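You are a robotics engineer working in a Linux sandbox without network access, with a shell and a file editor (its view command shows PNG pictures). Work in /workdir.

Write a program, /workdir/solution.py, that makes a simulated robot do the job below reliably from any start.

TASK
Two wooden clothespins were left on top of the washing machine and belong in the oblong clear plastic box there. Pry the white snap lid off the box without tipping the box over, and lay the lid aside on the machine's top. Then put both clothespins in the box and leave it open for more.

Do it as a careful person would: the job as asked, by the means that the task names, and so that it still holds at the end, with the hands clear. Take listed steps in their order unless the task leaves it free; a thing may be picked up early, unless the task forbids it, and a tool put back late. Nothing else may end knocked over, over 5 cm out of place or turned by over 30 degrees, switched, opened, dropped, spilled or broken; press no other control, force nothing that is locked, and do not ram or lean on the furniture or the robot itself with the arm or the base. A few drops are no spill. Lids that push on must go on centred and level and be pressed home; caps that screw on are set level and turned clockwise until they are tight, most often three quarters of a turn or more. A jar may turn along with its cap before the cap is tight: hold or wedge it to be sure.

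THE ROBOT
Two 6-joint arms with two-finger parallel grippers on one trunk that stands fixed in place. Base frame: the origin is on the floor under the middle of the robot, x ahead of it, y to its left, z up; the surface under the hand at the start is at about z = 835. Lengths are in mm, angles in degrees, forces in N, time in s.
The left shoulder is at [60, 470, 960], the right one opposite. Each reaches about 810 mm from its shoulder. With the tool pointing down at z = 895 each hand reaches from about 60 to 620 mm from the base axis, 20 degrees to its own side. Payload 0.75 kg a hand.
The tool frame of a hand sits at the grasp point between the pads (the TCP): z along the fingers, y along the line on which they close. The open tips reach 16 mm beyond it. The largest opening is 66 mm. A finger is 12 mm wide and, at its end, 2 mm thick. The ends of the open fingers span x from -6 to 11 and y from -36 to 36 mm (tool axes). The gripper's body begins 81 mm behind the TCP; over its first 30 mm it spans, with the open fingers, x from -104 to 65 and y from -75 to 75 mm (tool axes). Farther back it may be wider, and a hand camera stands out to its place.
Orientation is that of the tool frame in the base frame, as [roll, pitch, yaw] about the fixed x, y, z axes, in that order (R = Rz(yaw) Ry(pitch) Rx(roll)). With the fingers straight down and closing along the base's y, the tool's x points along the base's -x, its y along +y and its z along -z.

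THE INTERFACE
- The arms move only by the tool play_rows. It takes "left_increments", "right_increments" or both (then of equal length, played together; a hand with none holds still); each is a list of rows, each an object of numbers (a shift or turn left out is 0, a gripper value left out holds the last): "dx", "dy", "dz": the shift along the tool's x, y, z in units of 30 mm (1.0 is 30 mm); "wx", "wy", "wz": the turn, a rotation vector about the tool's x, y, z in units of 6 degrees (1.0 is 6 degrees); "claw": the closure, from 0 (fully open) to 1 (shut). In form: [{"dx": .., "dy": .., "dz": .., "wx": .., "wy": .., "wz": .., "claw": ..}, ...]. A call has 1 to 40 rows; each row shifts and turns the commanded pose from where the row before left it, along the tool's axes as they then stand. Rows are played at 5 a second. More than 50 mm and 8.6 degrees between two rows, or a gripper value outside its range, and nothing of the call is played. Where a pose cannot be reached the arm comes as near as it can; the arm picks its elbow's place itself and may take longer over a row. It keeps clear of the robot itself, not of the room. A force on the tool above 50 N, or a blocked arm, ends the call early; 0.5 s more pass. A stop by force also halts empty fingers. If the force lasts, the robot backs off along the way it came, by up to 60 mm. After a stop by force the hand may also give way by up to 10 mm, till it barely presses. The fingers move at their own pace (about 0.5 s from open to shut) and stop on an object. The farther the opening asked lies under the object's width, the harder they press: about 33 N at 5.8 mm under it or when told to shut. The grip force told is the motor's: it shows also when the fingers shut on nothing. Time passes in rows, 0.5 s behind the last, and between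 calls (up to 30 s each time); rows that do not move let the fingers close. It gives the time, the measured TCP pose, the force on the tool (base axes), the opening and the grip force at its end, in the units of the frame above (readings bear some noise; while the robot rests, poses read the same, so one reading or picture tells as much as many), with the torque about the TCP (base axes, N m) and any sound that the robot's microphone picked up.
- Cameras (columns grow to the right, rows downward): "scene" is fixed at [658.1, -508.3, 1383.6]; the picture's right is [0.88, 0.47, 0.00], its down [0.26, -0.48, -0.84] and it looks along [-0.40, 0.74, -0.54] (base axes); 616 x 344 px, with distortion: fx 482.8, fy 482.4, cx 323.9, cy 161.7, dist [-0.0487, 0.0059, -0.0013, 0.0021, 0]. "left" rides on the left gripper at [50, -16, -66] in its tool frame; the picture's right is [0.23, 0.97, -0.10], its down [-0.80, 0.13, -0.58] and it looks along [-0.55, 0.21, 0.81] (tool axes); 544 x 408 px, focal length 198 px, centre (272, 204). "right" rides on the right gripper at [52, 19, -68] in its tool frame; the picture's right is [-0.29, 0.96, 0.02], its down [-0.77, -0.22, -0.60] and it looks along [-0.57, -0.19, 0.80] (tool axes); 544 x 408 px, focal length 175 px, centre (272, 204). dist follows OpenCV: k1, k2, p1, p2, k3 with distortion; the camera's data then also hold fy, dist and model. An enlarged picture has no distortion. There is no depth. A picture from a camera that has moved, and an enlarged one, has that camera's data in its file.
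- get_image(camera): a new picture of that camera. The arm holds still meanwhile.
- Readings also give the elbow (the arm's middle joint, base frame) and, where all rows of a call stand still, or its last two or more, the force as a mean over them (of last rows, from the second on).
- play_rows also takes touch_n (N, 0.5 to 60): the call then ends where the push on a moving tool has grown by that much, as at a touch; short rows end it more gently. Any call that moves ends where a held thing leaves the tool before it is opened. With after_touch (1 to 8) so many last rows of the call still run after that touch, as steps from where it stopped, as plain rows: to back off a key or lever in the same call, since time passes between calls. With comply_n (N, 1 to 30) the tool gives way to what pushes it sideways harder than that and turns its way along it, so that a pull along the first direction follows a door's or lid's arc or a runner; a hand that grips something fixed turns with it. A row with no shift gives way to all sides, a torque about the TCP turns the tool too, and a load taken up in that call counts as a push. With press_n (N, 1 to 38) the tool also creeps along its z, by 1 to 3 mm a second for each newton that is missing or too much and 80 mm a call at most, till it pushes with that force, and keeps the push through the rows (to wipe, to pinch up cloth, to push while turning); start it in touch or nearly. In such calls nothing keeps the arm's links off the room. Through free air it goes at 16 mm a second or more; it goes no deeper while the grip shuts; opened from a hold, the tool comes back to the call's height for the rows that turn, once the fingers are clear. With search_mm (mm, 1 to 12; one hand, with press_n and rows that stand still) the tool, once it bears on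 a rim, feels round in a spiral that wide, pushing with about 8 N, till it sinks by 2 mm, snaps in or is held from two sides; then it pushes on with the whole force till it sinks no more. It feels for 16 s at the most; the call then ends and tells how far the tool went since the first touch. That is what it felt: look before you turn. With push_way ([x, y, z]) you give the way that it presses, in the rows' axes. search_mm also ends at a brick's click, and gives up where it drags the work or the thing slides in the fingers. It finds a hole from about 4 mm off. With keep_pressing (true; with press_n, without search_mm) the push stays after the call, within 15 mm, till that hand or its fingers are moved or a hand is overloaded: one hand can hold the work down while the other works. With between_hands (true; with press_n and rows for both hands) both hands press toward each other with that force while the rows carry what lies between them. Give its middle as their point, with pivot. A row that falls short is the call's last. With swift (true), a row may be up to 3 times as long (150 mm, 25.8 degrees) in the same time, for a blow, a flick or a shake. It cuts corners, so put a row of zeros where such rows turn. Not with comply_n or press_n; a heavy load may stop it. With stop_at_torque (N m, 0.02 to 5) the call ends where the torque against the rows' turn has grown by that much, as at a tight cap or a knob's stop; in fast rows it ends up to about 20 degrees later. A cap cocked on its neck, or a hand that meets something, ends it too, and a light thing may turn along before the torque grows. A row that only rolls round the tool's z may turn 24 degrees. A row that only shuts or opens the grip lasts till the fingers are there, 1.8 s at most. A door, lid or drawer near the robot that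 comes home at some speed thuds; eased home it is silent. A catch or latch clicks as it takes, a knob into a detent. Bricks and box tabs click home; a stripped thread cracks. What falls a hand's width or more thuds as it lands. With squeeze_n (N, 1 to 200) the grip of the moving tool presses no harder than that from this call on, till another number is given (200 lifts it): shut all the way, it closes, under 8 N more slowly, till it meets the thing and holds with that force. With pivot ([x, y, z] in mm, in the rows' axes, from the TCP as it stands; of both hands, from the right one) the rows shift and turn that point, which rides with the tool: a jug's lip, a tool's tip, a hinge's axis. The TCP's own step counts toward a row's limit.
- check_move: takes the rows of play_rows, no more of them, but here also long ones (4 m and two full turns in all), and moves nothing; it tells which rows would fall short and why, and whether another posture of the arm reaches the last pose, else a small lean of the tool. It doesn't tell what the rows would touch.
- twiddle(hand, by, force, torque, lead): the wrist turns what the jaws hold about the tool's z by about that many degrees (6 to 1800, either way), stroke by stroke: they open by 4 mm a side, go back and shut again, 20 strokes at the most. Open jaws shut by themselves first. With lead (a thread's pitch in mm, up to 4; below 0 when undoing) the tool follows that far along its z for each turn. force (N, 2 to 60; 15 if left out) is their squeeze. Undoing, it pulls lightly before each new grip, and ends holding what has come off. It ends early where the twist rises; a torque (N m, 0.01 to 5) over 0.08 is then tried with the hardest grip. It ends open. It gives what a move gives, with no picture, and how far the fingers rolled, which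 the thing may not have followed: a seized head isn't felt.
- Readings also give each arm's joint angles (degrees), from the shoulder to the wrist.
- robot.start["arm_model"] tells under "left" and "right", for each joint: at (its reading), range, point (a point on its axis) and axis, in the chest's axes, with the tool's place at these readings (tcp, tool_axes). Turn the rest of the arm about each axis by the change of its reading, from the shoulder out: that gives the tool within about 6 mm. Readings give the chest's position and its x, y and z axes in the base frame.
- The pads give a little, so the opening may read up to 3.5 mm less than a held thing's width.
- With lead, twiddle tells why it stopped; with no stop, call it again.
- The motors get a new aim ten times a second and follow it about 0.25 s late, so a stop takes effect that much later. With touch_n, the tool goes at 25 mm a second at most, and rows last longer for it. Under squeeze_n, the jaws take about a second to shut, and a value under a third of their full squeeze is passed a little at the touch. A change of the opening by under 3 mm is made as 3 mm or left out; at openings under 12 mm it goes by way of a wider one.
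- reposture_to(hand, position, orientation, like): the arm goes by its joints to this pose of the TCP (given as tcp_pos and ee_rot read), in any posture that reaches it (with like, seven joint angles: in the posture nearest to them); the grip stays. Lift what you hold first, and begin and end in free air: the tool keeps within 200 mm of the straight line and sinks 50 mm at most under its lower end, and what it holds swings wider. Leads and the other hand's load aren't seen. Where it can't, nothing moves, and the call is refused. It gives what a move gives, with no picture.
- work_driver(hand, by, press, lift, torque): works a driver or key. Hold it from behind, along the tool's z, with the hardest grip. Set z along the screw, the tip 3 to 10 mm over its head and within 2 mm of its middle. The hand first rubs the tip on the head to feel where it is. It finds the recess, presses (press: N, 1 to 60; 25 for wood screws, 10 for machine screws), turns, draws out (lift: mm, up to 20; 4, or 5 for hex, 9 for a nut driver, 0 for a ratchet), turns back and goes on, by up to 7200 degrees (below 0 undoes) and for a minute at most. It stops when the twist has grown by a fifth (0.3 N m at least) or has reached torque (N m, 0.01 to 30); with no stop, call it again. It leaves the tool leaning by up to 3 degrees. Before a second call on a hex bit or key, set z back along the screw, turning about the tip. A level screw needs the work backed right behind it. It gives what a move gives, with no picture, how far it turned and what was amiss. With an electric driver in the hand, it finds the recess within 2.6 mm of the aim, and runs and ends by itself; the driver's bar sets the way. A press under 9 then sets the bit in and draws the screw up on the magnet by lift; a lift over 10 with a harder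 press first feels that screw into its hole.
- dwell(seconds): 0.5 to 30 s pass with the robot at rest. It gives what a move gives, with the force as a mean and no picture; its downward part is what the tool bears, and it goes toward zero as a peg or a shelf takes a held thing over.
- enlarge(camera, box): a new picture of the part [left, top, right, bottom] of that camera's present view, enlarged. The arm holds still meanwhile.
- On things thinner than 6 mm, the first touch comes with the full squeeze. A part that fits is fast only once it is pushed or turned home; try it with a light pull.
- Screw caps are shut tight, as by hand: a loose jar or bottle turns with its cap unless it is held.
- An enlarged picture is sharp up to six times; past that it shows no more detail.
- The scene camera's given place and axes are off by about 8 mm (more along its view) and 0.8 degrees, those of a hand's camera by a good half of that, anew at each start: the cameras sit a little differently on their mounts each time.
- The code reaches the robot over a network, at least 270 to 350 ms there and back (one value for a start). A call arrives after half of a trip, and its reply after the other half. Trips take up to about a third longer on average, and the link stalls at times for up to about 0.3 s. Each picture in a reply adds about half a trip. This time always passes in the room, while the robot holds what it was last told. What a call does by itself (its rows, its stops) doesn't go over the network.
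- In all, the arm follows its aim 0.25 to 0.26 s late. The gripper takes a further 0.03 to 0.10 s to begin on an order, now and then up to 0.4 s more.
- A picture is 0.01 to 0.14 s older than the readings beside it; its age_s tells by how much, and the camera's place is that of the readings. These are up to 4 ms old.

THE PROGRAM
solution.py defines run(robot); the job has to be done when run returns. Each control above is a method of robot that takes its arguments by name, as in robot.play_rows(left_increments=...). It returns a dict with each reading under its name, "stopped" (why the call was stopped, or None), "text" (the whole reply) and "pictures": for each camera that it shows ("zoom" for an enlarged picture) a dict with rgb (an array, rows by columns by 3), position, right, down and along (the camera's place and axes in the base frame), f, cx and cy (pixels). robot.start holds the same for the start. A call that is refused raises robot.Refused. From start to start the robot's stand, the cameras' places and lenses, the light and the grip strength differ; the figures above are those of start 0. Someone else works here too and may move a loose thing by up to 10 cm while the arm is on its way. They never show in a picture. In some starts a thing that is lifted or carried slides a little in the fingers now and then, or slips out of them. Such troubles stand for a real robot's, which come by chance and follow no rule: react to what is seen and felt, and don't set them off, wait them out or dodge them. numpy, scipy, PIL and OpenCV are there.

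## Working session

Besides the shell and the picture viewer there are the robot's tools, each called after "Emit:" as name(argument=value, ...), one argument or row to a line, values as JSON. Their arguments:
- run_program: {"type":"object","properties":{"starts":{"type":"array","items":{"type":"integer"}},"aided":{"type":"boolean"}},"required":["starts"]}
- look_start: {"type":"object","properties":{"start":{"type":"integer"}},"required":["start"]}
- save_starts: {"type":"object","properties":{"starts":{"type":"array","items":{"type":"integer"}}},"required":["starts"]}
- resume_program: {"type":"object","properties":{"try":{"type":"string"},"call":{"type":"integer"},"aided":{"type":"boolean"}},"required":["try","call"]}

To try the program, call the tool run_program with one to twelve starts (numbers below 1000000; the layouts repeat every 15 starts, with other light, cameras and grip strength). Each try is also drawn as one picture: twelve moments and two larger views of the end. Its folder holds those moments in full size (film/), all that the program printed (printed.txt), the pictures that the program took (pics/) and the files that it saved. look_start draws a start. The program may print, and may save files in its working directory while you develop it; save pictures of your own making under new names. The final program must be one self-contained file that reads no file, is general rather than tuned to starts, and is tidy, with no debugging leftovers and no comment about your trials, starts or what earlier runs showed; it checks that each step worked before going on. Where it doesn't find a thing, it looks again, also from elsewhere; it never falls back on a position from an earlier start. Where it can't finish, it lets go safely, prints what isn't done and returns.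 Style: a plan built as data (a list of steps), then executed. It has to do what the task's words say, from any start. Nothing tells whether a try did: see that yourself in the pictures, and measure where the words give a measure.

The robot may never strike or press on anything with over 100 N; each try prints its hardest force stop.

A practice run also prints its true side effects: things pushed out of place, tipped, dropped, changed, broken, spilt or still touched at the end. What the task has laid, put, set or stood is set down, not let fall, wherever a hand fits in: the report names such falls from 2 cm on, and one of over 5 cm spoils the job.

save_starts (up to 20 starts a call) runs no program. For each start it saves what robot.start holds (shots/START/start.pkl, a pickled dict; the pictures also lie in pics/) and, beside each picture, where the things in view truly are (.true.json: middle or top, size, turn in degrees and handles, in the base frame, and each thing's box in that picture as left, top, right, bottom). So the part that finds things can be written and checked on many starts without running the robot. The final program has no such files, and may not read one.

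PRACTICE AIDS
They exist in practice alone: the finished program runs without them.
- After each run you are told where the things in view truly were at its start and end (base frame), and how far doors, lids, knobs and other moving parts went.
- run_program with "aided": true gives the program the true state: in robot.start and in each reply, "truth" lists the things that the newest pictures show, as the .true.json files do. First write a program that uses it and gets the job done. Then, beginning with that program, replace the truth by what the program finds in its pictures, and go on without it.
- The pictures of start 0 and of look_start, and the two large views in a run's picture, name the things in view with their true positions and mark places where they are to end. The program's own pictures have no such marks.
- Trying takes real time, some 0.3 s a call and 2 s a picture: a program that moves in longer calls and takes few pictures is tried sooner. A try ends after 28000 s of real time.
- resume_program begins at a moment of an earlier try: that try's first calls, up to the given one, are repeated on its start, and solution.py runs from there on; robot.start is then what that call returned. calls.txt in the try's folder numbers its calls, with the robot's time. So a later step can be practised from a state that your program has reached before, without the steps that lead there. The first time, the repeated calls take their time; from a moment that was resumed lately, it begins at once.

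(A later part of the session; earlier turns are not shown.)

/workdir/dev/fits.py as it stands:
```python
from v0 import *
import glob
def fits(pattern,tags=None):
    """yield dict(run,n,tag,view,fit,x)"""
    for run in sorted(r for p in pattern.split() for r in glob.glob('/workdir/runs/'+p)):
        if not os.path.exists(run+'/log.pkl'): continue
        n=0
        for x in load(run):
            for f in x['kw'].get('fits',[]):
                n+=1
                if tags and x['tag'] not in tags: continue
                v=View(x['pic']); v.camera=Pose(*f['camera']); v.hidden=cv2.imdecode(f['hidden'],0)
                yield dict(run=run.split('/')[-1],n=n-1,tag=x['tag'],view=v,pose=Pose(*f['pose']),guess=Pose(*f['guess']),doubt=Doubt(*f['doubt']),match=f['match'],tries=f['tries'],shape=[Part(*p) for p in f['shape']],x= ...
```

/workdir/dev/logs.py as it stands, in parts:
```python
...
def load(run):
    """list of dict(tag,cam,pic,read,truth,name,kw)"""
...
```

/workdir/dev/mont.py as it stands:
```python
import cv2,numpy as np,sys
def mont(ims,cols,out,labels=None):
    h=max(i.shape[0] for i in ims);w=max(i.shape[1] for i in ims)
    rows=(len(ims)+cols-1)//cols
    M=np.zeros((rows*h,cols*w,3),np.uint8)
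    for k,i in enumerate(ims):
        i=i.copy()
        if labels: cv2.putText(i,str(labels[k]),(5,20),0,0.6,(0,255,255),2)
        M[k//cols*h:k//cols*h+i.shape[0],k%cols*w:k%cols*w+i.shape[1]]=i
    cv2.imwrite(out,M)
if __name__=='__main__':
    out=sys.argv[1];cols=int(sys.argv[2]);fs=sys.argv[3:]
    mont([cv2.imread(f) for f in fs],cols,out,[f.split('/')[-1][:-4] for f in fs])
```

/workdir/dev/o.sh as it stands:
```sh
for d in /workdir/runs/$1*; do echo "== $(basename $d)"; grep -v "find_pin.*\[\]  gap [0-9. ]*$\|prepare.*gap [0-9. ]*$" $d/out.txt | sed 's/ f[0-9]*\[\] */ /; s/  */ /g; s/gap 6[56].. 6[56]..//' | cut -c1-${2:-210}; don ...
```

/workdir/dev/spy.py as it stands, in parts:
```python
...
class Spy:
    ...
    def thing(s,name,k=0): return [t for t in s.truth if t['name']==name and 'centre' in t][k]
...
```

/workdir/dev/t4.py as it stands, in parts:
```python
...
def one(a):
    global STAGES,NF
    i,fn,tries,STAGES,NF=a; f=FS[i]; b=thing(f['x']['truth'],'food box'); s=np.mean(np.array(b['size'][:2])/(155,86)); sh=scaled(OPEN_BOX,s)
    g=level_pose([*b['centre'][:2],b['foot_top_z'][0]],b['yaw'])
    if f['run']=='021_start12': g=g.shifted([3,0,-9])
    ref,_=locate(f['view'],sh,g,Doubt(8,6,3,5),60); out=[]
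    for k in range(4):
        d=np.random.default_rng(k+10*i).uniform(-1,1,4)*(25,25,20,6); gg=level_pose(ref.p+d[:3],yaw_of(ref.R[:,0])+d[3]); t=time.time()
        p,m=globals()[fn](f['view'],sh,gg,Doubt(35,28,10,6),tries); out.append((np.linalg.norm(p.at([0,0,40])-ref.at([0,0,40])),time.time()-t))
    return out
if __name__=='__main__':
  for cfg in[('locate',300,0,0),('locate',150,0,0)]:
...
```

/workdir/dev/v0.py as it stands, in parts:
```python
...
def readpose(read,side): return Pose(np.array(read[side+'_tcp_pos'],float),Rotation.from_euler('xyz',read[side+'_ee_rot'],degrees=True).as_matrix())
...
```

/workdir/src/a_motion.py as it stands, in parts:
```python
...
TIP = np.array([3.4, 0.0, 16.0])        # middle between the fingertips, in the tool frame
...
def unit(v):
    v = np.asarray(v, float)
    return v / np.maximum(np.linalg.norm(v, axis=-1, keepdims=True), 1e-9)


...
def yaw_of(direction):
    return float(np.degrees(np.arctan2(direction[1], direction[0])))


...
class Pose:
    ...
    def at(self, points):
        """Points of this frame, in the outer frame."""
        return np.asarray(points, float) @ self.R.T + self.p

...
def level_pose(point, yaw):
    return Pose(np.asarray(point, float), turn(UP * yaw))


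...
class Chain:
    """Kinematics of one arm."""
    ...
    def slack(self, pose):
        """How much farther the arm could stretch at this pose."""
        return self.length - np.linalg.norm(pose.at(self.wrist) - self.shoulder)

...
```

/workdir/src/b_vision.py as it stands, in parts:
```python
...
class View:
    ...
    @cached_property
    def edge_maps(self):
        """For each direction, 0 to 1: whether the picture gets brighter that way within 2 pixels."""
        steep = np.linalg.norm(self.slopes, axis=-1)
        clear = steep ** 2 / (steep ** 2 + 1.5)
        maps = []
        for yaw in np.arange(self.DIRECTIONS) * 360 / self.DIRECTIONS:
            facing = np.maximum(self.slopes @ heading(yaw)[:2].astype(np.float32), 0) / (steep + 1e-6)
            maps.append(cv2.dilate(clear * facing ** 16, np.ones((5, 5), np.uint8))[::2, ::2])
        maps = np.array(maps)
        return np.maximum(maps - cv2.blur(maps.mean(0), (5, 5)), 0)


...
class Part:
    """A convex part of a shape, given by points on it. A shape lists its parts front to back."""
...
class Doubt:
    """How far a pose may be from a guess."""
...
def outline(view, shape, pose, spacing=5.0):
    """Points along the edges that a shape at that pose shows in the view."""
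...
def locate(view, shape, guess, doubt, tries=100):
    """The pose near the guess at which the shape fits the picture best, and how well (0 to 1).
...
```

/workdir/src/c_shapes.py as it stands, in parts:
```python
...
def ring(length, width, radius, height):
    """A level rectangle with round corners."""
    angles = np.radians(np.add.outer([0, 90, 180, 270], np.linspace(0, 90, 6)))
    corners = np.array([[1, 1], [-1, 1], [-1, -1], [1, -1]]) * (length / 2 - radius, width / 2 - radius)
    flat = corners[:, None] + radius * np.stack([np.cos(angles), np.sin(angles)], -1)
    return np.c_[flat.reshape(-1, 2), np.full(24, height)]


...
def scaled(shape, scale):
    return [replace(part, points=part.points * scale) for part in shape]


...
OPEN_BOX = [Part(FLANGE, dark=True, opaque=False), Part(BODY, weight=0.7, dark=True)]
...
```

Emit:
run_program(
  starts=[16,17,19,20,21,22,23,24],
  aided=true,
)

```text
start 16: the program ran to its end; ended at 186 s after 84 calls; force stops 0; side effects: none; picture: runs/022_start16/film.png
truly, at the start (base frame, mm): food box middle [438.0, -64.0, 872.0], turned 93.0 degrees; wooden clothespin middle [470.0, 110.0, 850.0], turned 93.0 degrees; wooden clothespin middle [559.0, 108.0, 850.0], turned -176.0 degrees; lid middle [438.0, -64.0, 900.0], turned 93.0 degrees; washing machine power button middle [329.0, -199.0, 753.0], slid to -0.0 (shut 0.0, open 2.0); washing machine program dial middle [313.0, -45.0, 769.0], turned to -0.0 degrees (shut 0.0, open 315.0); washing machine soap drawer middle [395.0, 140.0, 762.0], slid to 0.0 (shut 0.0, open 200.0); washing machine start button middle [334.0, -304.0, 753.0], slid to -0.0 (shut 0.0, open 2.0); tumble dryer start button middle [283.0, 324.0, 753.0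], slid to -0.0 (shut 0.0, open 2.0)
truly, at the end (base frame, mm): food box middle [440.0, -71.0, 872.0], turned 92.0 degrees; wooden clothespin middle [448.0, -81.0, 853.0], turned 86.0 degrees; food box top [440.0, -71.0, 847.0], turned 92.0 degrees; wooden clothespin middle [428.0, -80.0, 853.0], turned 87.0 degrees; washing machine power button middle [329.0, -199.0, 753.0], slid to -0.0 (shut 0.0, open 2.0); washing machine start button middle [334.0, -304.0, 753.0], slid to -0.0 (shut 0.0, open 2.0); washing machine soap drawer middle [395.0, 140.0, 762.0], slid to 0.0 (shut 0.0, open 200.0); washing machine program dial middle [313.0, -45.0, 769.0], turned to -0.0 degrees (shut 0.0, open 315.0); lid middle [561.0, -152.0, 860.0], turned 93.0 degrees
truly, parts that move: washing machine power button slides from 0 (shut) to 2 (open) mm: -0 at the start, -0 to -0 on the way, -0 at the end; washing machine program dial turns from 0 (shut) to 315 (open) degrees: -0 at the start, -0 to -0 on the way, -0 at the end; washing machine soap drawer slides from 0 (shut) to 200 (open) mm: 0 at the start, 0 to 0 on the way, 0 at the end; washing machine start button slides from 0 (shut) to 2 (open) mm: -0 at the start, -0 to -0 on the way, -0 at the end; tumble dryer start button slides from 0 (shut) to 2 (open) mm: -0 at the start, -0 to -0 on the way, -0 at the end
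Done: the lid lies aside and both clothespins are in the box.

start 17: the program ran to its end; ended at 342 s after 187 calls; force stops 0; side effects: none; picture: runs/022_start17/film.png
truly, at the start (base frame, mm): food box middle [434.0, -131.0, 887.0], turned 85.0 degrees; wooden clothespin middle [488.0, 38.0, 864.0], turned 85.0 degrees; wooden clothespin middle [573.0, 15.0, 864.0], turned -178.0 degrees; lid middle [434.0, -131.0, 915.0], turned 85.0 degrees; washing machine program dial middle [312.0, -96.0, 784.0], turned to -0.0 degrees (shut 0.0, open 315.0); washing machine soap drawer middle [418.0, 77.0, 777.0], slid to 0.0 (shut 0.0, open 200.0); washing machine power button middle [308.0, -251.0, 768.0], slid to -0.0 (shut 0.0, open 2.0); tumble dryer start button middle [330.0, 274.0, 768.0], slid to -0.0 (shut 0.0, open 2.0)
truly, at the end (base frame, mm): food box middle [434.0, -130.0, 887.0], turned 85.0 degrees; wooden clothespin middle [498.0, 42.0, 864.0], turned 94.0 degrees; food box top [434.0, -130.0, 861.0], turned 85.0 degrees; wooden clothespin middle [573.0, 15.0, 864.0], turned -178.0 degrees; washing machine power button middle [308.0, -251.0, 768.0], slid to -0.0 (shut 0.0, open 2.0); washing machine start button middle [300.0, -356.0, 768.0], slid to -0.0 (shut 0.0, open 2.0); washing machine program dial middle [312.0, -96.0, 784.0], turned to -0.0 degrees (shut 0.0, open 315.0); washing machine soap drawer middle [418.0, 77.0, 777.0], slid to 0.0 (shut 0.0, open 200.0); lid middle [556.0, -153.0, 875.0], turned 86.0 degrees; tumble dryer program dial middle [343.0, 534.0, 784.0], turned to -0.0 degrees (shut 0.0, open 315.0)
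truly, parts that move: washing machine program dial turns from 0 (shut) to 315 (open) degrees: -0 at the start, -0 to -0 on the way, -0 at the end; washing machine soap drawer slides from 0 (shut) to 200 (open) mm: 0 at the start, 0 to 0 on the way, 0 at the end; washing machine power button slides from 0 (shut) to 2 (open) mm: -0 at the start, -0 to -0 on the way, -0 at the end; tumble dryer start button slides from 0 (shut) to 2 (open) mm: -0 at the start, -0 to -0 on the way, -0 at the end; washing machine start button slides from 0 (shut) to 2 (open) mm: -0 at the start, -0 to -0 on the way, -0 at the end; washing machine drum turns from 0 (shut) to 120 (open) degrees: -0 at the start, -0 to -0 on the way, -0 at the end; tumble dryer program dial turns from 0 (shut) to 315 (open) degrees: -0 at the start, -0 to -0 on the way, -0 at the end
Could not pick the clothespin up: the fingers do not hold the clothespin.
Could not pick the clothespin up: the fingers do not hold the clothespin.
Could not pick the clothespin up: the fingers do not hold the clothespin.
Could not set the fingers down around the clothespin: the fingertips do not land where they should.
Could not pick the clothespin up: the fingers do not hold the clothespin.
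Not done: first clothespin in the box; second clothespin in the box.

start 19: the program ran to its end; ended at 172 s after 81 calls; force stops 0; side effects: none; picture: runs/022_start19/film.png
truly, at the start (base frame, mm): food box middle [402.0, -52.0, 873.0], turned 85.0 degrees; wooden clothespin middle [458.0, 116.0, 851.0], turned 85.0 degrees; wooden clothespin middle [538.0, 118.0, 851.0], turned 178.0 degrees; lid middle [402.0, -52.0, 900.0], turned 85.0 degrees; washing machine program dial middle [281.0, -15.0, 771.0], turned to -0.0 degrees (shut 0.0, open 315.0); washing machine power button middle [274.0, -170.0, 755.0], slid to -0.0 (shut 0.0, open 2.0); washing machine soap drawer middle [389.0, 156.0, 764.0], slid to 0.0 (shut 0.0, open 200.0); washing machine start button middle [264.0, -275.0, 755.0], slid to -0.0 (shut 0.0, open 2.0)
truly, at the end (base frame, mm): food box middle [403.0, -51.0, 873.0], turned 85.0 degrees; wooden clothespin middle [406.0, -61.0, 855.0], turned 88.0 degrees; food box top [403.0, -51.0, 848.0], turned 85.0 degrees; wooden clothespin middle [401.0, -61.0, 867.0], turned 87.0 degrees; washing machine start button middle [264.0, -275.0, 755.0], slid to -0.0 (shut 0.0, open 2.0); washing machine power button middle [274.0, -170.0, 755.0], slid to -0.0 (shut 0.0, open 2.0); washing machine soap drawer middle [389.0, 156.0, 764.0], slid to 0.0 (shut 0.0, open 200.0); lid middle [513.0, -157.0, 862.0], turned 86.0 degrees; washing machine program dial middle [281.0, -15.0, 771.0], turned to -0.0 degrees (shut 0.0, open 315.0)
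truly, parts that move: washing machine program dial turns from 0 (shut) to 315 (open) degrees: -0 at the start, -0 to -0 on the way, -0 at the end; washing machine power button slides from 0 (shut) to 2 (open) mm: -0 at the start, -0 to -0 on the way, -0 at the end; washing machine soap drawer slides from 0 (shut) to 200 (open) mm: 0 at the start, 0 to 0 on the way, 0 at the end; washing machine start button slides from 0 (shut) to 2 (open) mm: -0 at the start, -0 to -0 on the way, -0 at the end; washing machine door turns from 0 (shut) to 130 (open) degrees: 0 at the start, 0 to 0 on the way, 0 at the end
Done: the lid lies aside and both clothespins are in the box.

start 20: the program ran to its end; ended at 431 s after 202 calls; force stops 0; side effects: food box was pushed out of place; clothespin is still touched; clothespin is still touched; food box is still touched; picture: runs/022_start20/film.png
truly, at the start (base frame, mm): food box middle [466.0, -48.0, 873.0], turned 91.0 degrees; wooden clothespin middle [502.0, 125.0, 851.0], turned 91.0 degrees; wooden clothespin middle [598.0, 135.0, 851.0], turned -159.0 degrees; lid middle [466.0, -48.0, 900.0], turned 91.0 degrees; washing machine program dial middle [341.0, -25.0, 771.0], turned to -0.0 degrees (shut 0.0, open 315.0); washing machine power button middle [352.0, -180.0, 755.0], slid to -0.0 (shut 0.0, open 2.0); washing machine soap drawer middle [429.0, 157.0, 764.0], slid to 0.0 (shut 0.0, open 200.0)
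truly, at the end (base frame, mm): food box middle [237.0, 276.0, 1034.0], turned -177.0 degrees; wooden clothespin middle [241.0, 286.0, 1012.0], turned -170.0 degrees; food box top [225.0, 278.0, 1012.0], turned -177.0 degrees; wooden clothespin middle [247.0, 272.0, 1016.0], turned 175.0 degrees; washing machine power button middle [352.0, -180.0, 755.0], slid to -0.0 (shut 0.0, open 2.0); washing machine soap drawer middle [429.0, 157.0, 764.0], slid to 0.0 (shut 0.0, open 200.0); washing machine program dial middle [341.0, -25.0, 771.0], turned to -0.0 degrees (shut 0.0, open 315.0); tumble dryer program dial middle [309.0, 604.0, 771.0], turned to -0.0 degrees (shut 0.0, open 315.0)
truly, parts that move: washing machine program dial turns from 0 (shut) to 315 (open) degrees: -0 at the start, -0 to -0 on the way, -0 at the end; washing machine power button slides from 0 (shut) to 2 (open) mm: -0 at the start, -0 to -0 on the way, -0 at the end; washing machine soap drawer slides from 0 (shut) to 200 (open) mm: 0 at the start, 0 to 0 on the way, 0 at the end; tumble dryer start button slides from 0 (shut) to 2 (open) mm: -0 at the start, -0 to -0 on the way, -0 at the end; washing machine start button slides from 0 (shut) to 2 (open) mm: -0 at the start, -0 to -0 on the way, -0 at the end; washing machine drum turns from 0 (shut) to 120 (open) degrees: -0 at the start, -0 to -0 on the way, -0 at the end; tumble dryer program dial turns from 0 (shut) to 315 (open) degrees: -0 at the start, -0 to -0 on the way, -0 at the end
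Could not lay the clothespin in the box: a move ended early (left hand out of reach, approached as far as the arm can).
Could not find the open box: no camera shows the open box.
Could not find the open box: no camera shows the open box.
Could not find the open box: no camera shows the open box.
Could not find the open box: no camera shows the open box.
Not done: second clothespin in the box; hands clear.

start 21: the program ran to its end; ended at 468 s after 210 calls; force stops 0; side effects: none; picture: runs/022_start21/film.png
truly, at the start (base frame, mm): food box middle [438.0, -86.0, 871.0], turned 92.0 degrees; wooden clothespin middle [472.0, 88.0, 849.0], turned 92.0 degrees; wooden clothespin middle [564.0, 85.0, 849.0], turned 178.0 degrees; lid middle [438.0, -86.0, 898.0], turned 92.0 degrees; washing machine soap drawer middle [398.0, 118.0, 762.0], slid to 0.0 (shut 0.0, open 200.0); washing machine power button middle [327.0, -220.0, 753.0], slid to -0.0 (shut 0.0, open 2.0); washing machine program dial middle [313.0, -65.0, 769.0], turned to -0.0 degrees (shut 0.0, open 315.0)
truly, at the end (base frame, mm): food box middle [436.0, -87.0, 871.0], turned 92.0 degrees; wooden clothespin middle [430.0, -103.0, 853.0], turned 94.0 degrees; food box top [436.0, -87.0, 846.0], turned 92.0 degrees; wooden clothespin middle [451.0, -97.0, 853.0], turned 85.0 degrees; washing machine power button middle [327.0, -220.0, 753.0], slid to -0.0 (shut 0.0, open 2.0); washing machine program dial middle [313.0, -65.0, 769.0], turned to -0.0 degrees (shut 0.0, open 315.0); washing machine soap drawer middle [398.0, 118.0, 762.0], slid to 0.0 (shut 0.0, open 200.0); lid middle [560.0, -77.0, 859.0], turned 93.0 degrees; tumble dryer program dial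 middle [272.0, 564.0, 769.0], turned to -0.0 degrees (shut 0.0, open 315.0)
truly, parts that move: washing machine soap drawer slides from 0 (shut) to 200 (open) mm: 0 at the start, 0 to 0 on the way, 0 at the end; washing machine power button slides from 0 (shut) to 2 (open) mm: -0 at the start, -0 to -0 on the way, -0 at the end; washing machine program dial turns from 0 (shut) to 315 (open) degrees: -0 at the start, -0 to -0 on the way, -0 at the end; tumble dryer start button slides from 0 (shut) to 2 (open) mm: -0 at the start, -0 to -0 on the way, -0 at the end; washing machine start button slides from 0 (shut) to 2 (open) mm: -0 at the start, -0 to -0 on the way, -0 at the end; tumble dryer program dial turns from 0 (shut) to 315 (open) degrees: -0 at the start, -0 to -0 on the way, -0 at the end
Could not lay the clothespin in the box: the left hand's camera does not see it where it was.
Could not lay the clothespin in the box: the left hand's camera does not see it where it was.
Could not lay the clothespin in the box: the left hand's camera does not see it where it was.
Could not lay the clothespin in the box: the left hand's camera does not see it where it was.
Could not lay the clothespin in the box: the left hand's camera does not see it where it was.
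Done: the lid lies aside and both clothespins are in the box.

start 22: the program ran to its end; ended at 176 s after 80 calls; force stops 0; side effects: none; picture: runs/022_start22/film.png
truly, at the start (base frame, mm): food box middle [421.0, -63.0, 880.0], turned 90.0 degrees; wooden clothespin middle [463.0, 109.0, 857.0], turned 90.0 degrees; wooden clothespin middle [562.0, 110.0, 857.0], turned 168.0 degrees; lid middle [421.0, -63.0, 909.0], turned 90.0 degrees; washing machine soap drawer middle [390.0, 143.0, 770.0], slid to 0.0 (shut 0.0, open 200.0); washing machine program dial middle [297.0, -37.0, 777.0], turned to -0.0 degrees (shut 0.0, open 315.0); washing machine power button middle [304.0, -192.0, 761.0], slid to -0.0 (shut 0.0, open 2.0); washing machine start button middle [303.0, -297.0, 761.0], slid to -0.0 (shut 0.0, open 2.0)
truly, at the end (base frame, mm): food box middle [420.0, -65.0, 880.0], turned 89.0 degrees; wooden clothespin middle [439.0, -58.0, 861.0], turned 91.0 degrees; food box top [420.0, -65.0, 854.0], turned 89.0 degrees; wooden clothespin middle [421.0, -67.0, 861.0], turned 90.0 degrees; washing machine start button middle [303.0, -297.0, 761.0], slid to -0.0 (shut 0.0, open 2.0); washing machine power button middle [304.0, -192.0, 761.0], slid to -0.0 (shut 0.0, open 2.0); washing machine soap drawer middle [390.0, 143.0, 770.0], slid to 0.0 (shut 0.0, open 200.0); washing machine program dial middle [297.0, -37.0, 777.0], turned to -0.0 degrees (shut 0.0, open 315.0); lid middle [548.0, -207.0, 868.0], turned 90.0 degrees
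truly, parts that move: washing machine soap drawer slides from 0 (shut) to 200 (open) mm: 0 at the start, 0 to 0 on the way, 0 at the end; washing machine program dial turns from 0 (shut) to 315 (open) degrees: -0 at the start, -0 to -0 on the way, -0 at the end; washing machine power button slides from 0 (shut) to 2 (open) mm: -0 at the start, -0 to -0 on the way, -0 at the end; washing machine start button slides from 0 (shut) to 2 (open) mm: -0 at the start, -0 to -0 on the way, -0 at the end; tumble dryer start button slides from 0 (shut) to 2 (open) mm: -0 at the start, -0 to -0 on the way, -0 at the end; hot tap turns from 0 (shut) to 85 (open) degrees: 0 at the start, 0 to 0 on the way, 0 at the end
Done: the lid lies aside and both clothespins are in the box.

start 23: the program ran to its end; ended at 176 s after 83 calls; force stops 0; side effects: none; picture: runs/022_start23/film.png
truly, at the start (base frame, mm): food box middle [406.0, 41.0, 883.0], turned 97.0 degrees; wooden clothespin middle [425.0, 217.0, 861.0], turned 97.0 degrees; wooden clothespin middle [519.0, 212.0, 861.0], turned 167.0 degrees; lid middle [406.0, 41.0, 910.0], turned 97.0 degrees; washing machine program dial middle [279.0, 51.0, 781.0], turned to -0.0 degrees (shut 0.0, open 315.0); washing machine power button middle [306.0, -102.0, 765.0], slid to -0.0 (shut 0.0, open 2.0); washing machine start button middle [318.0, -206.0, 765.0], slid to -0.0 (shut 0.0, open 2.0); washing machine soap drawer middle [349.0, 241.0, 774.0], slid to 0.0 (shut 0.0, open 200.0)
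truly, at the end (base frame, mm): food box middle [402.0, 40.0, 883.0], turned 96.0 degrees; wooden clothespin middle [406.0, 41.0, 865.0], turned 96.0 degrees; food box top [402.0, 40.0, 858.0], turned 96.0 degrees; wooden clothespin middle [404.0, 40.0, 878.0], turned 96.0 degrees; washing machine soap drawer middle [349.0, 241.0, 774.0], slid to 0.0 (shut 0.0, open 200.0); washing machine start button middle [318.0, -206.0, 765.0], slid to -0.0 (shut 0.0, open 2.0); washing machine power button middle [306.0, -102.0, 765.0], slid to -0.0 (shut 0.0, open 2.0); washing machine program dial middle [279.0, 51.0, 781.0], turned to -0.0 degrees (shut 0.0, open 315.0); lid middle [532.0, 46.0, 872.0], turned 96.0 degrees
truly, parts that move: washing machine program dial turns from 0 (shut) to 315 (open) degrees: -0 at the start, -0 to -0 on the way, -0 at the end; washing machine power button slides from 0 (shut) to 2 (open) mm: -0 at the start, -0 to -0 on the way, -0 at the end; washing machine start button slides from 0 (shut) to 2 (open) mm: -0 at the start, -0 to -0 on the way, -0 at the end; washing machine soap drawer slides from 0 (shut) to 200 (open) mm: 0 at the start, 0 to 0 on the way, 0 at the end; tumble dryer start button slides from 0 (shut) to 2 (open) mm: -0 at the start, -0 to -0 on the way, -0 at the end
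Done: the lid lies aside and both clothespins are in the box.

start 24: the program ran to its end; ended at 184 s after 91 calls; force stops 0; side effects: none; picture: runs/022_start24/film.png
truly, at the start (base frame, mm): food box middle [439.0, -59.0, 887.0], turned 91.0 degrees; wooden clothespin middle [475.0, 115.0, 864.0], turned 91.0 degrees; wooden clothespin middle [569.0, 109.0, 864.0], turned -166.0 degrees; lid middle [439.0, -59.0, 916.0], turned 91.0 degrees; washing machine program dial middle [314.0, -37.0, 784.0], turned to -0.0 degrees (shut 0.0, open 315.0); washing machine power button middle [326.0, -191.0, 768.0], slid to -0.0 (shut 0.0, open 2.0); washing machine soap drawer middle [401.0, 146.0, 777.0], slid to 0.0 (shut 0.0, open 200.0); washing machine start button middle [329.0, -296.0, 768.0], slid to -0.0 (shut 0.0, open 2.0); tumble dryer start button middle [293.0, 333.0, 768.0], slid to -0.0 (shut 0.0, open 2.0)
truly, at the end (base frame, mm): food box middle [436.0, -58.0, 887.0], turned 89.0 degrees; wooden clothespin middle [435.0, -72.0, 868.0], turned 74.0 degrees; food box top [436.0, -58.0, 862.0], turned 89.0 degrees; wooden clothespin middle [434.0, -68.0, 882.0], turned 90.0 degrees; tumble dryer start button middle [293.0, 333.0, 768.0], slid to -0.0 (shut 0.0, open 2.0); washing machine power button middle [326.0, -191.0, 768.0], slid to -0.0 (shut 0.0, open 2.0); washing machine start button middle [329.0, -296.0, 768.0], slid to -0.0 (shut 0.0, open 2.0); washing machine soap drawer middle [401.0, 146.0, 777.0], slid to 0.0 (shut 0.0, open 200.0); washing machine program dial middle [314.0, -37.0, 784.0], turned to -0.0 degrees (shut 0.0, open 315.0); lid middle [562.0, -110.0, 876.0], turned 90.0 degrees
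truly, parts that move: washing machine program dial turns from 0 (shut) to 315 (open) degrees: -0 at the start, -0 to -0 on the way, -0 at the end; washing machine power button slides from 0 (shut) to 2 (open) mm: -0 at the start, -0 to -0 on the way, -0 at the end; washing machine soap drawer slides from 0 (shut) to 200 (open) mm: 0 at the start, 0 to 0 on the way, 0 at the end; washing machine start button slides from 0 (shut) to 2 (open) mm: -0 at the start, -0 to -0 on the way, -0 at the end; tumble dryer start button slides from 0 (shut) to 2 (open) mm: -0 at the start, -0 to -0 on the way, -0 at the end; tumble dryer power button slides from 0 (shut) to 2 (open) mm: -0 at the start, -0 to -0 on the way, -0 at the end
Done: the lid lies aside and both clothespins are in the box.
```

```bash
cd /workdir && sh dev/o.sh 022_start17 170 | tail -n +10 | grep -v find_open; sh dev/o.sh 022_start20 220 | tail -n +11 | head -13;  sh dev/o.sh 022_start21 150| grep "stow\|choose_g" | head -8; grep -h " pry " runs/022*/out.txt | cut -c1-70
```

```text
#37-38 t90 find_pin  
#39-38 t90 choose_grip right 72 16 9 7  
#39-59 t122 straddle_pin f18[95, 106, 94] touch=7.0 touch=-2.0 gap 66.0 29.8 
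#60-60 t123 pick_pin gap 66.0 0.0 box[434,-130,887]y85t0 pin[488,38,864]y85t0 pin[573,15,864]y-178t0 !! the fingers do not hold the clothespin
#69-70 t144 find_pin gap 66.0 10.1 
#71-70 t144 choose_grip right 72 16 9 7 gap 66.0 10.1 
#71-92 t177 straddle_pin f25[97, 107, 95] touch=7.0 touch=-2.1 gap 66.0 30.0 
#93-93 t178 pick_pin gap 66.0 0.0 box[434,-130,887]y85t0 pin[490,38,864]y87t0 pin[573,15,864]y-178t0 !! the fingers do not hold the clothespin
#102-103 t199 find_pin gap 66.0 10.1 
#104-103 t199 choose_grip right 72 30 12 7 gap 66.0 10.1 
#104-115 t220 straddle_pin f32[94, 96] touch=4.0 gap 66.0 29.5 
#116-116 t221 pick_pin gap 66.0 0.0 box[434,-130,887]y85t0 pin[494,40,864]y92t0 pin[573,15,864]y-178t0 !! the fingers do not hold the clothespin
#125-126 t242 find_pin gap 66.0 10.1 
#127-126 t242 choose_grip right 80 16 14 6 gap 66.0 10.1 
#127-152 t279 straddle_pin f38[105, 107, 84, 95] touch=19.0 touch=-12.0 touch=36.0 gap 66.0 29.5 box[434,-130,887]y85t0 pin[495,42,864]y94t0 pin[573,15,864]y-178t0 !! the
#161-162 t300 find_pin gap 66.0 39.6 
#163-162 t300 choose_grip right 80 16 18 6 gap 66.0 39.6 
#163-183 t332 straddle_pin f46[105, 106, 95] touch=9.0 touch=-2.0 gap 66.0 29.5 
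#184-184 t334 pick_pin gap 66.0 0.0 box[434,-130,887]y85t0 pin[498,42,864]y94t0 pin[573,15,864]y-178t0 !! the fingers do not hold the clothespin
#32-32 t65 find_pin  
#33-32 t65 choose_grip left 57 30 0 11  
#33-53 t109 straddle_pin f16[115, 59, 66] touch=8.0 touch=-2.6 gap 30.2 65.7 
#54-55 t113 pick_pin gap 12.1 65.7 box[462,-47,873]y91t0 pin[515,218,954]y90t4 pin[598,135,851]y-159t0 
#56-62 t131 stow_pin f19[0.45, 0.43] gap 21.1 65.7 box[463,-49,873]y91t0 pin[466,-24,879]y92t34 pin[598,135,851]y-159t0 
#63-64 t132 check_pin_in_box wood_=0.69  
#65-68 t138 find_open_box f21[0.46, 0.32, 0.86]  
#69-69 t138 find_pin  
#70-69 t138 choose_grip left 57 30 0 11  
#70-89 t171 straddle_pin f24[115, 123, 111] touch=9.0 touch=-2.1 gap 29.6 65.7 
#90-91 t175 pick_pin gap 12.0 65.7 box[463,-49,873]y91t0 pin[466,-24,879]y92t34 pin[597,131,954]y-159t2 
#92-97 t191 stow_pin f27[0.55, 0.47] gap 20.9 65.7 box[463,-48,873]y91t0 pin[467,-22,879]y93t34 pin[467,-68,873]y92t25 !! a move ended early (left hand out of reach, approached as far as the arm can)
#103-122 t249 find_open_box f29[0.09, 0.37, 0.12, 0.23, 0.18, 0.44, 0.17, 0.78, 0.12, 0.52] gap 22.8 65.7 box[241,276,1032]y-179t25 lid[597,-41,862]y90t0 !! no camera shows the open box
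#34-33 t67 choose_grip left 57 30 0 11  
#47-48 t106 stow_pin f18[0.38] gap 11.8 66.0 box[436,-86,871]y92t0 pin[423,-31,979]y92t13 pin[564,85,849]y178t0 !! the left hand's camera does not see
#57-56 t125 choose_grip left 57 30 0 11 gap 21.8 66.0 
#71-74 t164 stow_pin f24[0.52, 0.4] gap 11.8 66.0 box[436,-86,871]y92t0 pin[435,-77,931]y92t7 pin[564,85,849]y178t0 !! the left hand's camera does not
#83-82 t185 choose_grip left 57 30 0 11 gap 21.8 66.0 
#97-100 t223 stow_pin f31[0.54, 0.4] gap 11.8 66.0 box[436,-86,871]y92t0 pin[435,-76,931]y92t7 pin[564,85,849]y178t0 !! the left hand's camera does no
#109-108 t244 choose_grip left 57 30 0 11 gap 21.8 66.0 
#123-126 t283 stow_pin f38[0.53, 0.39] gap 11.8 66.0 box[436,-86,871]y92t0 pin[435,-78,933]y91t6 pin[564,85,849]y178t0 !! the left hand's camera does 
#12-18 t41 pry f7[0.79]   gap 66.0 46.5 ['pop'] box[439,-64,872]y92t0 
#12-18 t41 pry f7[0.76]   gap 66.0 47.8 ['pop'] box[435,-129,887]y85t0
#12-18 t41 pry f7[0.78]   gap 65.9 45.9 ['pop'] box[404,-51,873]y84t0 
#12-18 t41 pry f7[0.77]   gap 66.0 45.8 ['pop'] box[468,-48,873]y92t0 
#12-18 t42 pry f7[0.74]   gap 66.0 45.1 ['pop'] box[440,-87,871]y93t0 
#12-18 t42 pry f7[0.78]   gap 66.0 48.0 ['pop'] box[424,-63,880]y89t0 
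#12-18 t42 pry f7[0.75]   gap 66.0 46.1 ['pop'] box[406,42,883]y97t0 l
#12-17 t38 pry f7[0.82]   gap 65.9 47.9 ['pop'] box[437,-57,887]y90t0 
```

```bash
cd /workdir/runs && python ../dev/mont.py /tmp/m.png 4 022_start17/fit{18,19,20}.jpg 022_start20/fit{16,17,18,19,20,21,28}.jpg 022_start21/fit{18,25}.jpg && python -c "
import cv2;i=cv2.imread('/tmp/m.png');cv2.imwrite('/tmp/m.png',cv2.resize(i,None,fx=.85,fy=.85,interpolation=cv2.INTER_AREA))"
```

```text
(no output)
```

View /tmp/m.png

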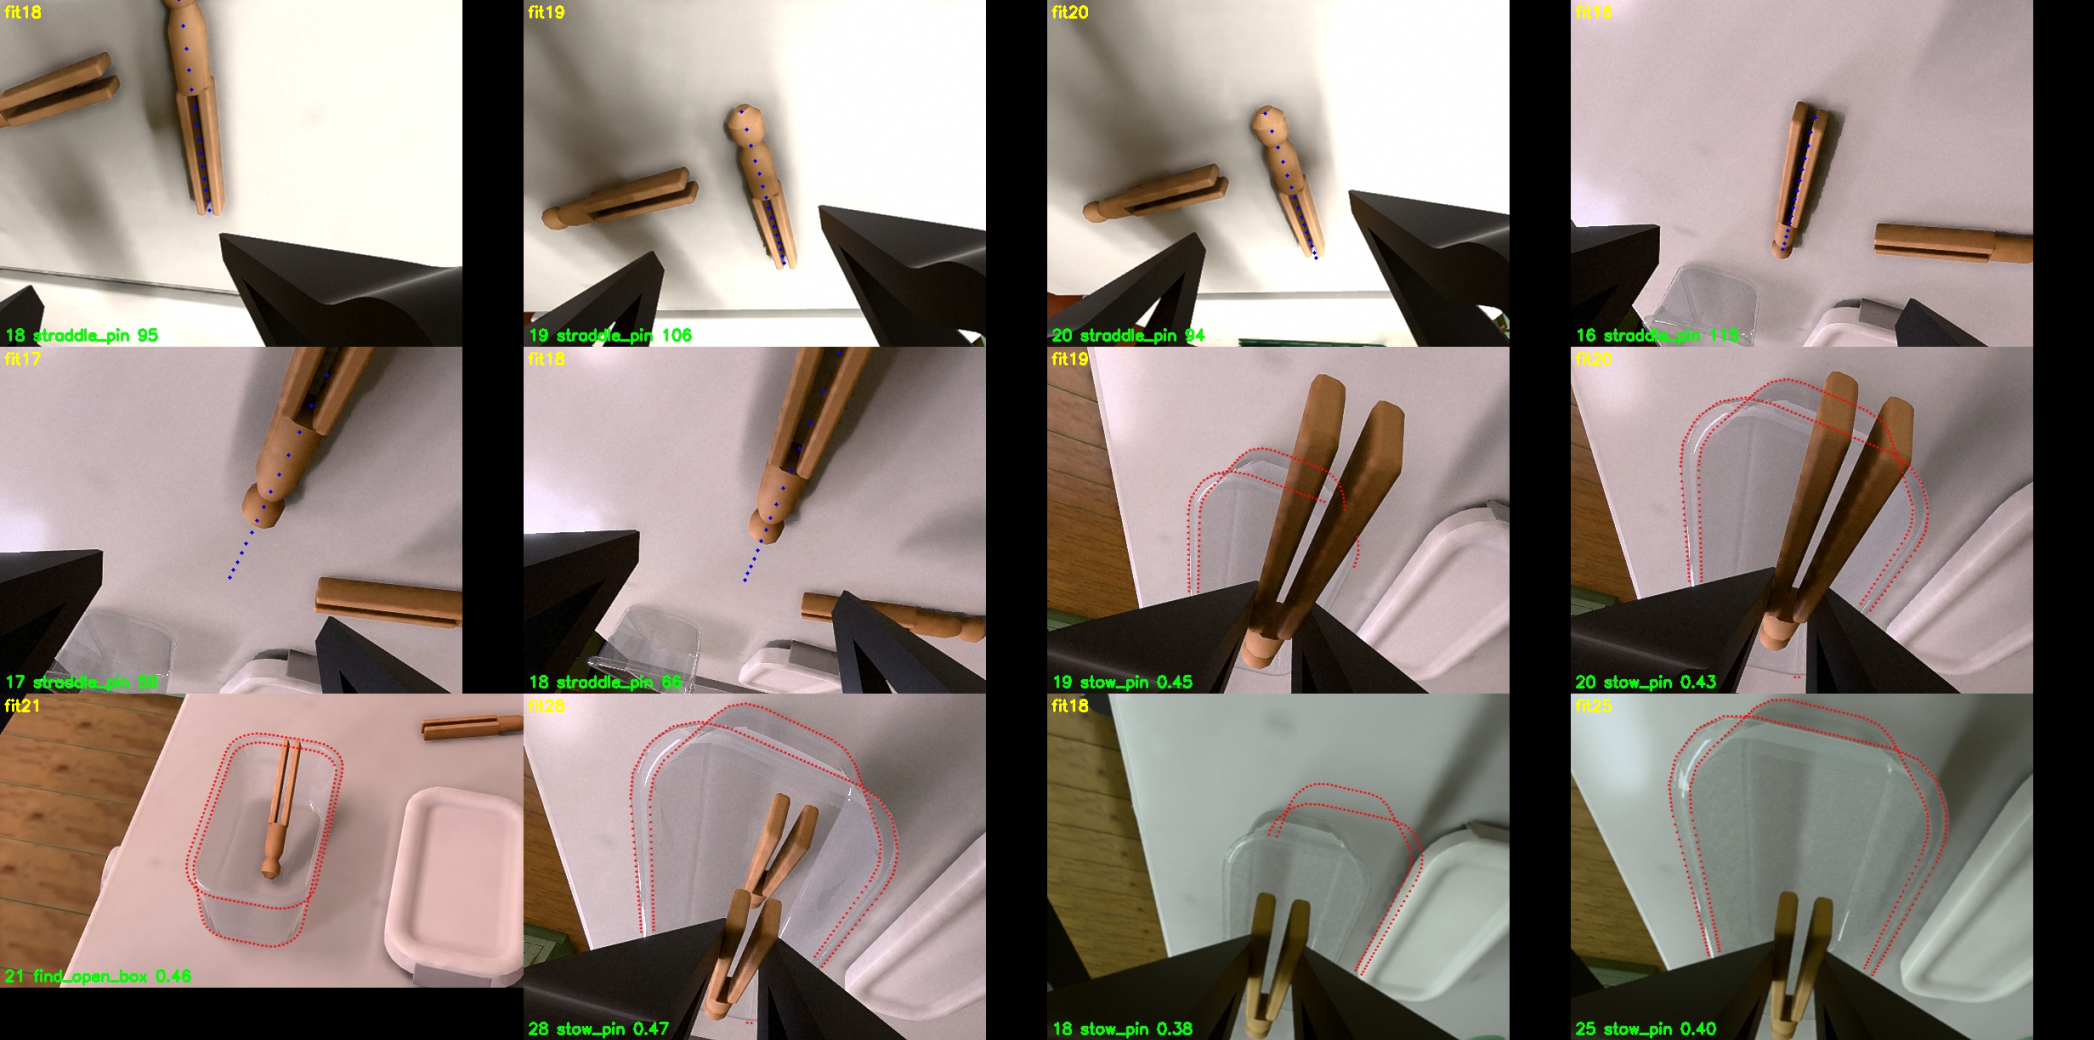

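```bash
cd /workdir/runs && ls 022_start17/film; sed -n 48,62p 022_start17/calls.txt | cut -c1-160; cd ../dev; cat > t1.py <<'E'
from fits import *
L=pickle.load(open(f'/workdir/runs/022_start17/log.pkl','rb'))
for i in range(39,61):
    name,kw,tag,d=L[i]
    if name=='play_rows': p=readpose(d,'right'); print(i,d['time'],p.at(TIP),np.round(p.R[:,1]*100),np.round(p.R[:,2]*100),d['right_ft_force'],d['right_finger_gap'])
    else: print(i,[(f['pose'][0],round(yaw_of(f['pose'][1][:,0]))) for f in kw['fits']])
for f in fits('022_start17',['close_in']): print(f['cam'],f['pose'].p,f['pose'].R[:,2]*57)
E
python t1.py
```

```text
00_0s.png
01_26s.png
02_50s.png
03_72s.png
04_90s.png
05_110s.png
06_138s.png
07_168s.png
08_199s.png
09_236s.png
10_295s.png
11_342s.png
48 108.2 s play_rows
49 109.8 s play_rows
50 111.1 s play_rows
51 111.4 s enlarge
52 113.0 s play_rows
53 114.2 s play_rows
54 115.5 s play_rows
55 116.7 s play_rows
56 118.0 s play_rows
57 119.2 s play_rows
58 120.5 s play_rows
59 121.7 s play_rows
60 123.0 s play_rows
61 124.0 s play_rows
62 125.2 s play_rows
39 97.2 [496.8  47.7 942.9] [-89.   8. -46.] [ 46.  27. -84.] [2.8, 4.5, 6.6] 65.8
40 [(array([493.1,  42.6, 856.3]), 86)]
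41 99.8 [493.3  19.1 895.7] [-97.   7. -25.] [ 26.  28. -92.] [-10.1, -11.2, 0.5] 65.8
42 [(array([490.8,  40.3, 856.3]), 85)]
43 101.8 [493.   18.5 892.3] [-97.   7. -25.] [ 26.  28. -93.] [-1.8, -1.5, 1.3] 29.8
44 103.2 [489.6  26.5 881.3] [-96.   7. -26.] [ 27.  29. -92.] [5.1, 3.4, 6.1] 29.8
45 104.5 [490.   26.9 873.6] [-96.   7. -26.] [ 27.  29. -92.] [4.4, 4.5, 6.7] 29.8
46 105.7 [489.4  27.2 865.5] [-96.   7. -26.] [ 27.  29. -92.] [3.6, 4.5, 6.0] 29.8
47 107.0 [489.   27.1 859.3] [-96.   7. -26.] [ 27.  29. -92.] [9.6, 10.3, 11.0] 30.0
48 108.2 [489.3  27.2 859.3] [-96.   7. -27.] [ 28.  30. -91.] [9.6, 10.5, 18.2] 30.2
49 109.8 [490.   19.7 885.3] [-97.   8. -25.] [ 26.  28. -93.] [-1.2, -1.0, -8.9] 29.8
50 111.1 [489.7  20.1 888.8] [-97.   8. -25.] [ 26.  28. -92.] [18.2, 21.7, -0.7] 65.8
51 [(array([486.4,  37.3, 865.2]), 86)]
52 113.0 [489.7  20.1 888.8] [-97.   8. -25.] [ 26.  28. -92.] [-1.9, -1.5, -8.3] 29.8
53 114.2 [483.3  22.6 874.6] [-97.   6. -25.] [ 26.  28. -93.] [24.6, 29.7, -0.3] 29.8
54 115.5 [483.9  24.5 873.7] [-96.   7. -25.] [ 26.  29. -92.] [10.0, 10.1, 4.0] 29.8
55 116.7 [483.1  23.4 864.4] [-97.   6. -25.] [ 26.  28. -92.] [9.6, 11.4, 4.4] 29.8
56 118.0 [483.4  23.5 859.9] [-96.   7. -26.] [ 26.  29. -92.] [8.5, 8.5, 4.4] 29.8
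57 119.2 [484.4  24.1 859.2] [-96.   7. -26.] [ 27.  29. -92.] [12.4, 14.0, 14.4] 30.0
58 120.5 [484.6  24.1 859.3] [-96.   7. -27.] [ 27.  30. -91.] [7.6, 8.7, 18.7] 30.2
59 121.7 [485.3  26.3 868.6] [-96.   7. -27.] [ 27.  30. -91.] [-14.1, -16.8, -4.4] 29.8
60 123.0 [485.1  26.9 870. ] [-96.   7. -26.] [ 27.  30. -91.] [-1.1, -0.7, 0.0] 0.0
left [ 423.1 -128.1  865.3] [ 3.2  0.7 56.9]
right [ 419.7 -139.5  846.4] [ 1.   1.8 57. ]
left [ 427.6 -130.1  864. ] [ 3.1  1.1 56.9]
right [ 419.4 -128.   852.9] [ 0.4 -1.7 57. ]
```

```bash
cd /workdir/dev; cat > t1.py <<'E'
from fits import *
L=pickle.load(open(f'/workdir/runs/022_start20/log.pkl','rb')); ch=Chain(L[0][3],'left'); print(ch.limits.T)
for i in range(92,103):
    name,kw,tag,d=L[i]
    if name=='play_rows': p=readpose(d,'left'); print(i,d['time'],p.at(TIP),np.round(p.R[:,2]*100),round(ch.slack(p)),d['left_joint angles'],d['left_ft_force'],d['left_finger_gap'],[(k,v) for k,v in d.items() if 'reach' in k], thing(d['truth'],'food box')['centre'] if 'truth' in d else '')
E
python t1.py; ls ../runs/022_start20/film
```

```text
[[-175. -104.    2. -175. -105. -175.]
 [ 175.   70.  178.  175.  126.  175.]]
92 181.1 [466.8  26.4 964.6] [ -0. -33. -94.] 14 [42.7, 46.1, 0.0, 35.4, 14.1, 85.4, -46.0] [30.4, -28.3, 8.3] 12.0 [] [463.0, -49.0, 873.0]
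94 184.4 [458.5 -15.8 932.4] [  3. -40. -92.] 18 [45.8, 47.8, 0.0, 39.6, 15.3, 74.6, -43.7] [-8.9, 9.8, 0.6] 12.0 [] [463.0, -49.0, 873.0]
96 189.4 [463.5 -43.3 889.2] [  7. -42. -90.] 15 [47.6, 53.6, 0.0, 37.2, 14.6, 68.4, -44.0] [17.5, -18.9, 21.5] 12.0 [] [463.0, -48.0, 873.0]
97 191.2 [463.1 -43.3 891.9] [  7. -42. -90.] 15 [47.6, 53.4, 0.0, 37.1, 14.6, 68.7, -44.0] [-18.9, 20.7, -3.6] 20.9 [('left hand out of reach, approached as far as the arm can', 'row 1 (row 1: the arm is stretched; short by 0.0 mm and 4.0 degrees)')] [463.0, -48.0, 873.0]
98 192.6 [461.  -37.7 861.4] [  7. -42. -90.] 27 [47.5, 51.8, 0.0, 46.1, 15.1, 61.3, -45.5] [19.4, -23.7, 21.0] 20.5 [] [462.0, -46.0, 876.0]
99 199.2 [459.7 -37.9 862.4] [  7. -42. -90.] 28 [47.5, 51.6, 0.0, 46.3, 15.4, 61.4, -45.5] [-3.9, 3.3, -1.0] 23.1 [('left hand out of reach, approached as far as the arm can', "row 1 (row 1: the arm can't take that pose from this posture; short by 0.0 mm and 5.0 degrees)")] [461.0, -45.0, 875.0]
100 200.2 [459.7 -37.9 862.4] [  7. -42. -90.] 28 [47.5, 51.6, 0.0, 46.3, 15.4, 61.4, -45.5] [-3.8, 4.7, -0.3] 23.1 [] [461.0, -45.0, 875.0]
101 206.2 [ 224.3  267.8 1023.6] [   1.   -1. -100.] 224 [50.7, -18.6, 0.0, 113.2, -0.3, 84.7, 50.5] [10.8, -10.7, 3.5] 23.1 [] [246.0, 275.0, 1033.0]
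102 207.3 [ 221.3  269.5 1023.3] [   0.    0. -100.] 225 [50.8, -18.7, 0.0, 113.3, -0.2, 85.3, 50.8] [3.9, -2.6, -2.4] 23.1 [] [243.0, 276.0, 1033.0]
00_0s.png
01_33s.png
02_50s.png
03_76s.png
04_103s.png
05_125s.png
06_157s.png
07_185s.png
08_236s.png
09_292s.png
10_351s.png
11_431s.png
```

```bash
cd /workdir/dev; cat > t5.py <<'E'
from fits import *
from multiprocessing import Pool
FS=list(fits('021* 022*',['stow_pin']))
FS=[f for f in FS if not(f['run'][:3]=='021' and f['doubt'].level<20)]
def setup(f):
    b=thing(f['x']['truth'],'food box'); s=np.mean(np.array(b['size'][:2])/(155,86))
    return level_pose([*b['centre'][:2],b['foot_top_z'][0]],b['yaw']),s
def one(i):
    f=FS[i]; g,s=setup(f); v=f['view']; v.hidden|=cv2.dilate((v.wood>.5).astype(np.uint8),np.ones((9,9),np.uint8))
    sh=scaled([replace(p,dark=False) for p in OPEN_BOX],s)
    c=[locate(v,sh,g,Doubt(18,20,4,6),400),locate(v,sh,f['pose'],Doubt(5,5,2,2),30)]
    p,m=max(c,key=lambda c:c[1]*(np.linalg.norm(c[0].p-g.p)<30))
    return astuple(p),m
if __name__=='__main__':
    with Pool(2) as P: R=P.map(one,range(len(FS)))
    pickle.dump(R,open('/tmp/ref.pkl','wb')); last=None
    for i,(f,(p,m)) in enumerate(zip(FS,R)):
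        g,s=setup(f); p=Pose(*p)
        if f['run']!=last: print('\n'+f['run'],end=' '); last=f['run']
        print(f"{i}:{f['match']:.2f}>{m:.2f}",str(np.round(p.at([30,0,50])-g.at([30,0,50])).astype(int).tolist()).replace(' ',''),end=' ')
E
OMP_NUM_THREADS=1 python t5.py
```

```text
021_start0 0:0.68>0.66 [-1,-1,-3] 1:0.61>0.68 [-2,-1,-3] 
021_start12 2:0.57>0.70 [1,-4,-11] 3:0.67>0.65 [1,-5,-9] 4:0.64>0.67 [1,-4,-8] 5:0.62>0.68 [1,-4,-9] 
021_start3 6:0.70>0.71 [5,-4,-5] 7:0.57>0.72 [1,-2,-8] 
022_start16 8:0.60>0.68 [-1,-1,-4] 9:0.57>0.70 [-1,0,-5] 10:0.59>0.69 [-1,-1,-4] 11:0.57>0.68 [0,-1,-3] 
022_start19 12:0.73>0.77 [1,4,-3] 13:0.52>0.70 [0,3,-7] 14:0.73>0.75 [2,4,-4] 15:0.53>0.70 [0,3,-7] 
022_start20 16:0.45>0.63 [1,-12,2] 17:0.43>0.57 [-1,-10,2] 18:0.55>0.62 [-1,-17,-2] 19:0.47>0.55 [-1,-9,2] 
022_start21 20:0.38>0.60 [-1,-5,-3] 21:0.52>0.60 [-1,-3,0] 22:0.40>0.56 [-1,-3,-3] 23:0.54>0.61 [-1,-3,0] 24:0.40>0.53 [-1,-3,-3] 25:0.53>0.59 [-1,-5,-3] 26:0.39>0.57 [-1,-3,-3] 27:0.53>0.60 [-1,-3,0] 28:0.45>0.53 [-1,-3,-3] 29:0.39>0.60 [-1,-5,-3] 30:0.52>0.60 [-1,-5,-3] 31:0.46>0.52 [-1,-3,-3] 
022_start22 32:0.83>0.83 [7,6,-6] 33:0.63>0.69 [5,2,-7] 34:0.69>0.73 [5,7,-9] 35:0.63>0.72 [4,3,-8] 
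022_start23 36:0.64>0.66 [5,5,-7] 37:0.57>0.66 [3,3,-5] 38:0.63>0.63 [4,3,-2] 39:0.60>0.67 [3,3,-5] 
022_start24 40:0.57>0.65 [-2,6,-8] 41:0.53>0.64 [0,5,-8] 42:0.59>0.64 [-2,8,-8] 43:0.55>0.62 [0,5,-7] 
```

```bash
cd /workdir/dev; cat > t6.py <<'E'
from t5 import *
R=pickle.load(open('/tmp/ref.pkl','rb'))
def slopes(v,sig,floor):
    light = np.log(cv2.GaussianBlur(v.rgb.mean(2), (0, 0), sig) + 25)
    s = np.stack(np.gradient(light)[::-1], -1)
    grain = np.median(np.linalg.norm(s, axis=-1)[light > np.median(light)])
    return s / (2 * grain + floor)
def one(a):
    i,sig,floor,extra=a; f=FS[i]; g,s=setup(f); v=f['view']; v.hidden|=cv2.dilate((v.wood>.5).astype(np.uint8),np.ones((9,9),np.uint8))
    v.__dict__.pop('edge_maps',0); v.__dict__['slopes']=slopes(v,sig,floor)
    sh=[replace(p,dark=False) for p in OPEN_BOX]
    if extra: sh=[Part(ring(*extra),weight=.5,opaque=False)]+sh
    sh=scaled(sh,s); ref=Pose(*R[i][0]); out=[]
    for k in range(3):
        d=np.random.default_rng(k+10*i).uniform(-1,1,4)*(20,20,15,5)
        if k==2: d[:2]=unit(d[:2])*90
        gg=level_pose(ref.p+d[:3],yaw_of(ref.R[:,0])+d[3])
        p,m=locate(v,sh,gg,Doubt(30,22,8,6),300); out.append((np.linalg.norm(p.at([30,0,50])-ref.at([30,0,50])),m*min(outline(v,sh,p).seen/.45,1)))
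    return out
if __name__=='__main__':
  I=[i for i,f in enumerate(FS) if f['doubt'].level>20]
  for cfg in[(1,.002,0),(1.4,.001,0),(1.4,.002,0),(1,.002,(143.5,75,20.5,58))]:
    with Pool(2) as P: r=np.array(P.map(one,[(i,*cfg) for i in I]))
    e=r[:,:2,0]; fa=r[...,1][r[...,0]>12]; tr=r[...,1][r[...,0]<4]
    print(cfg,'bad>4',(e>4).sum(),'>10',(e>10).sum(),'of',e.size,'true',np.percentile(tr,[0,10,50]).round(2).tolist(),'false',np.percentile(fa,[50,90,100]).round(2).tolist())
E
OMP_NUM_THREADS=1 python t6.py
```

```text
(1, 0.002, 0) bad>4 3 >10 1 of 54 true [0.45, 0.59, 0.66] false [0.38, 0.57, 0.59]
(1.4, 0.001, 0) bad>4 1 >10 1 of 54 true [0.41, 0.54, 0.63] false [0.38, 0.56, 0.56]
(1.4, 0.002, 0) bad>4 4 >10 2 of 54 true [0.4, 0.52, 0.61] false [0.38, 0.54, 0.56]
(1, 0.002, (143.5, 75, 20.5, 58)) bad>4 4 >10 3 of 54 true [0.42, 0.52, 0.58] false [0.36, 0.48, 0.5]
```

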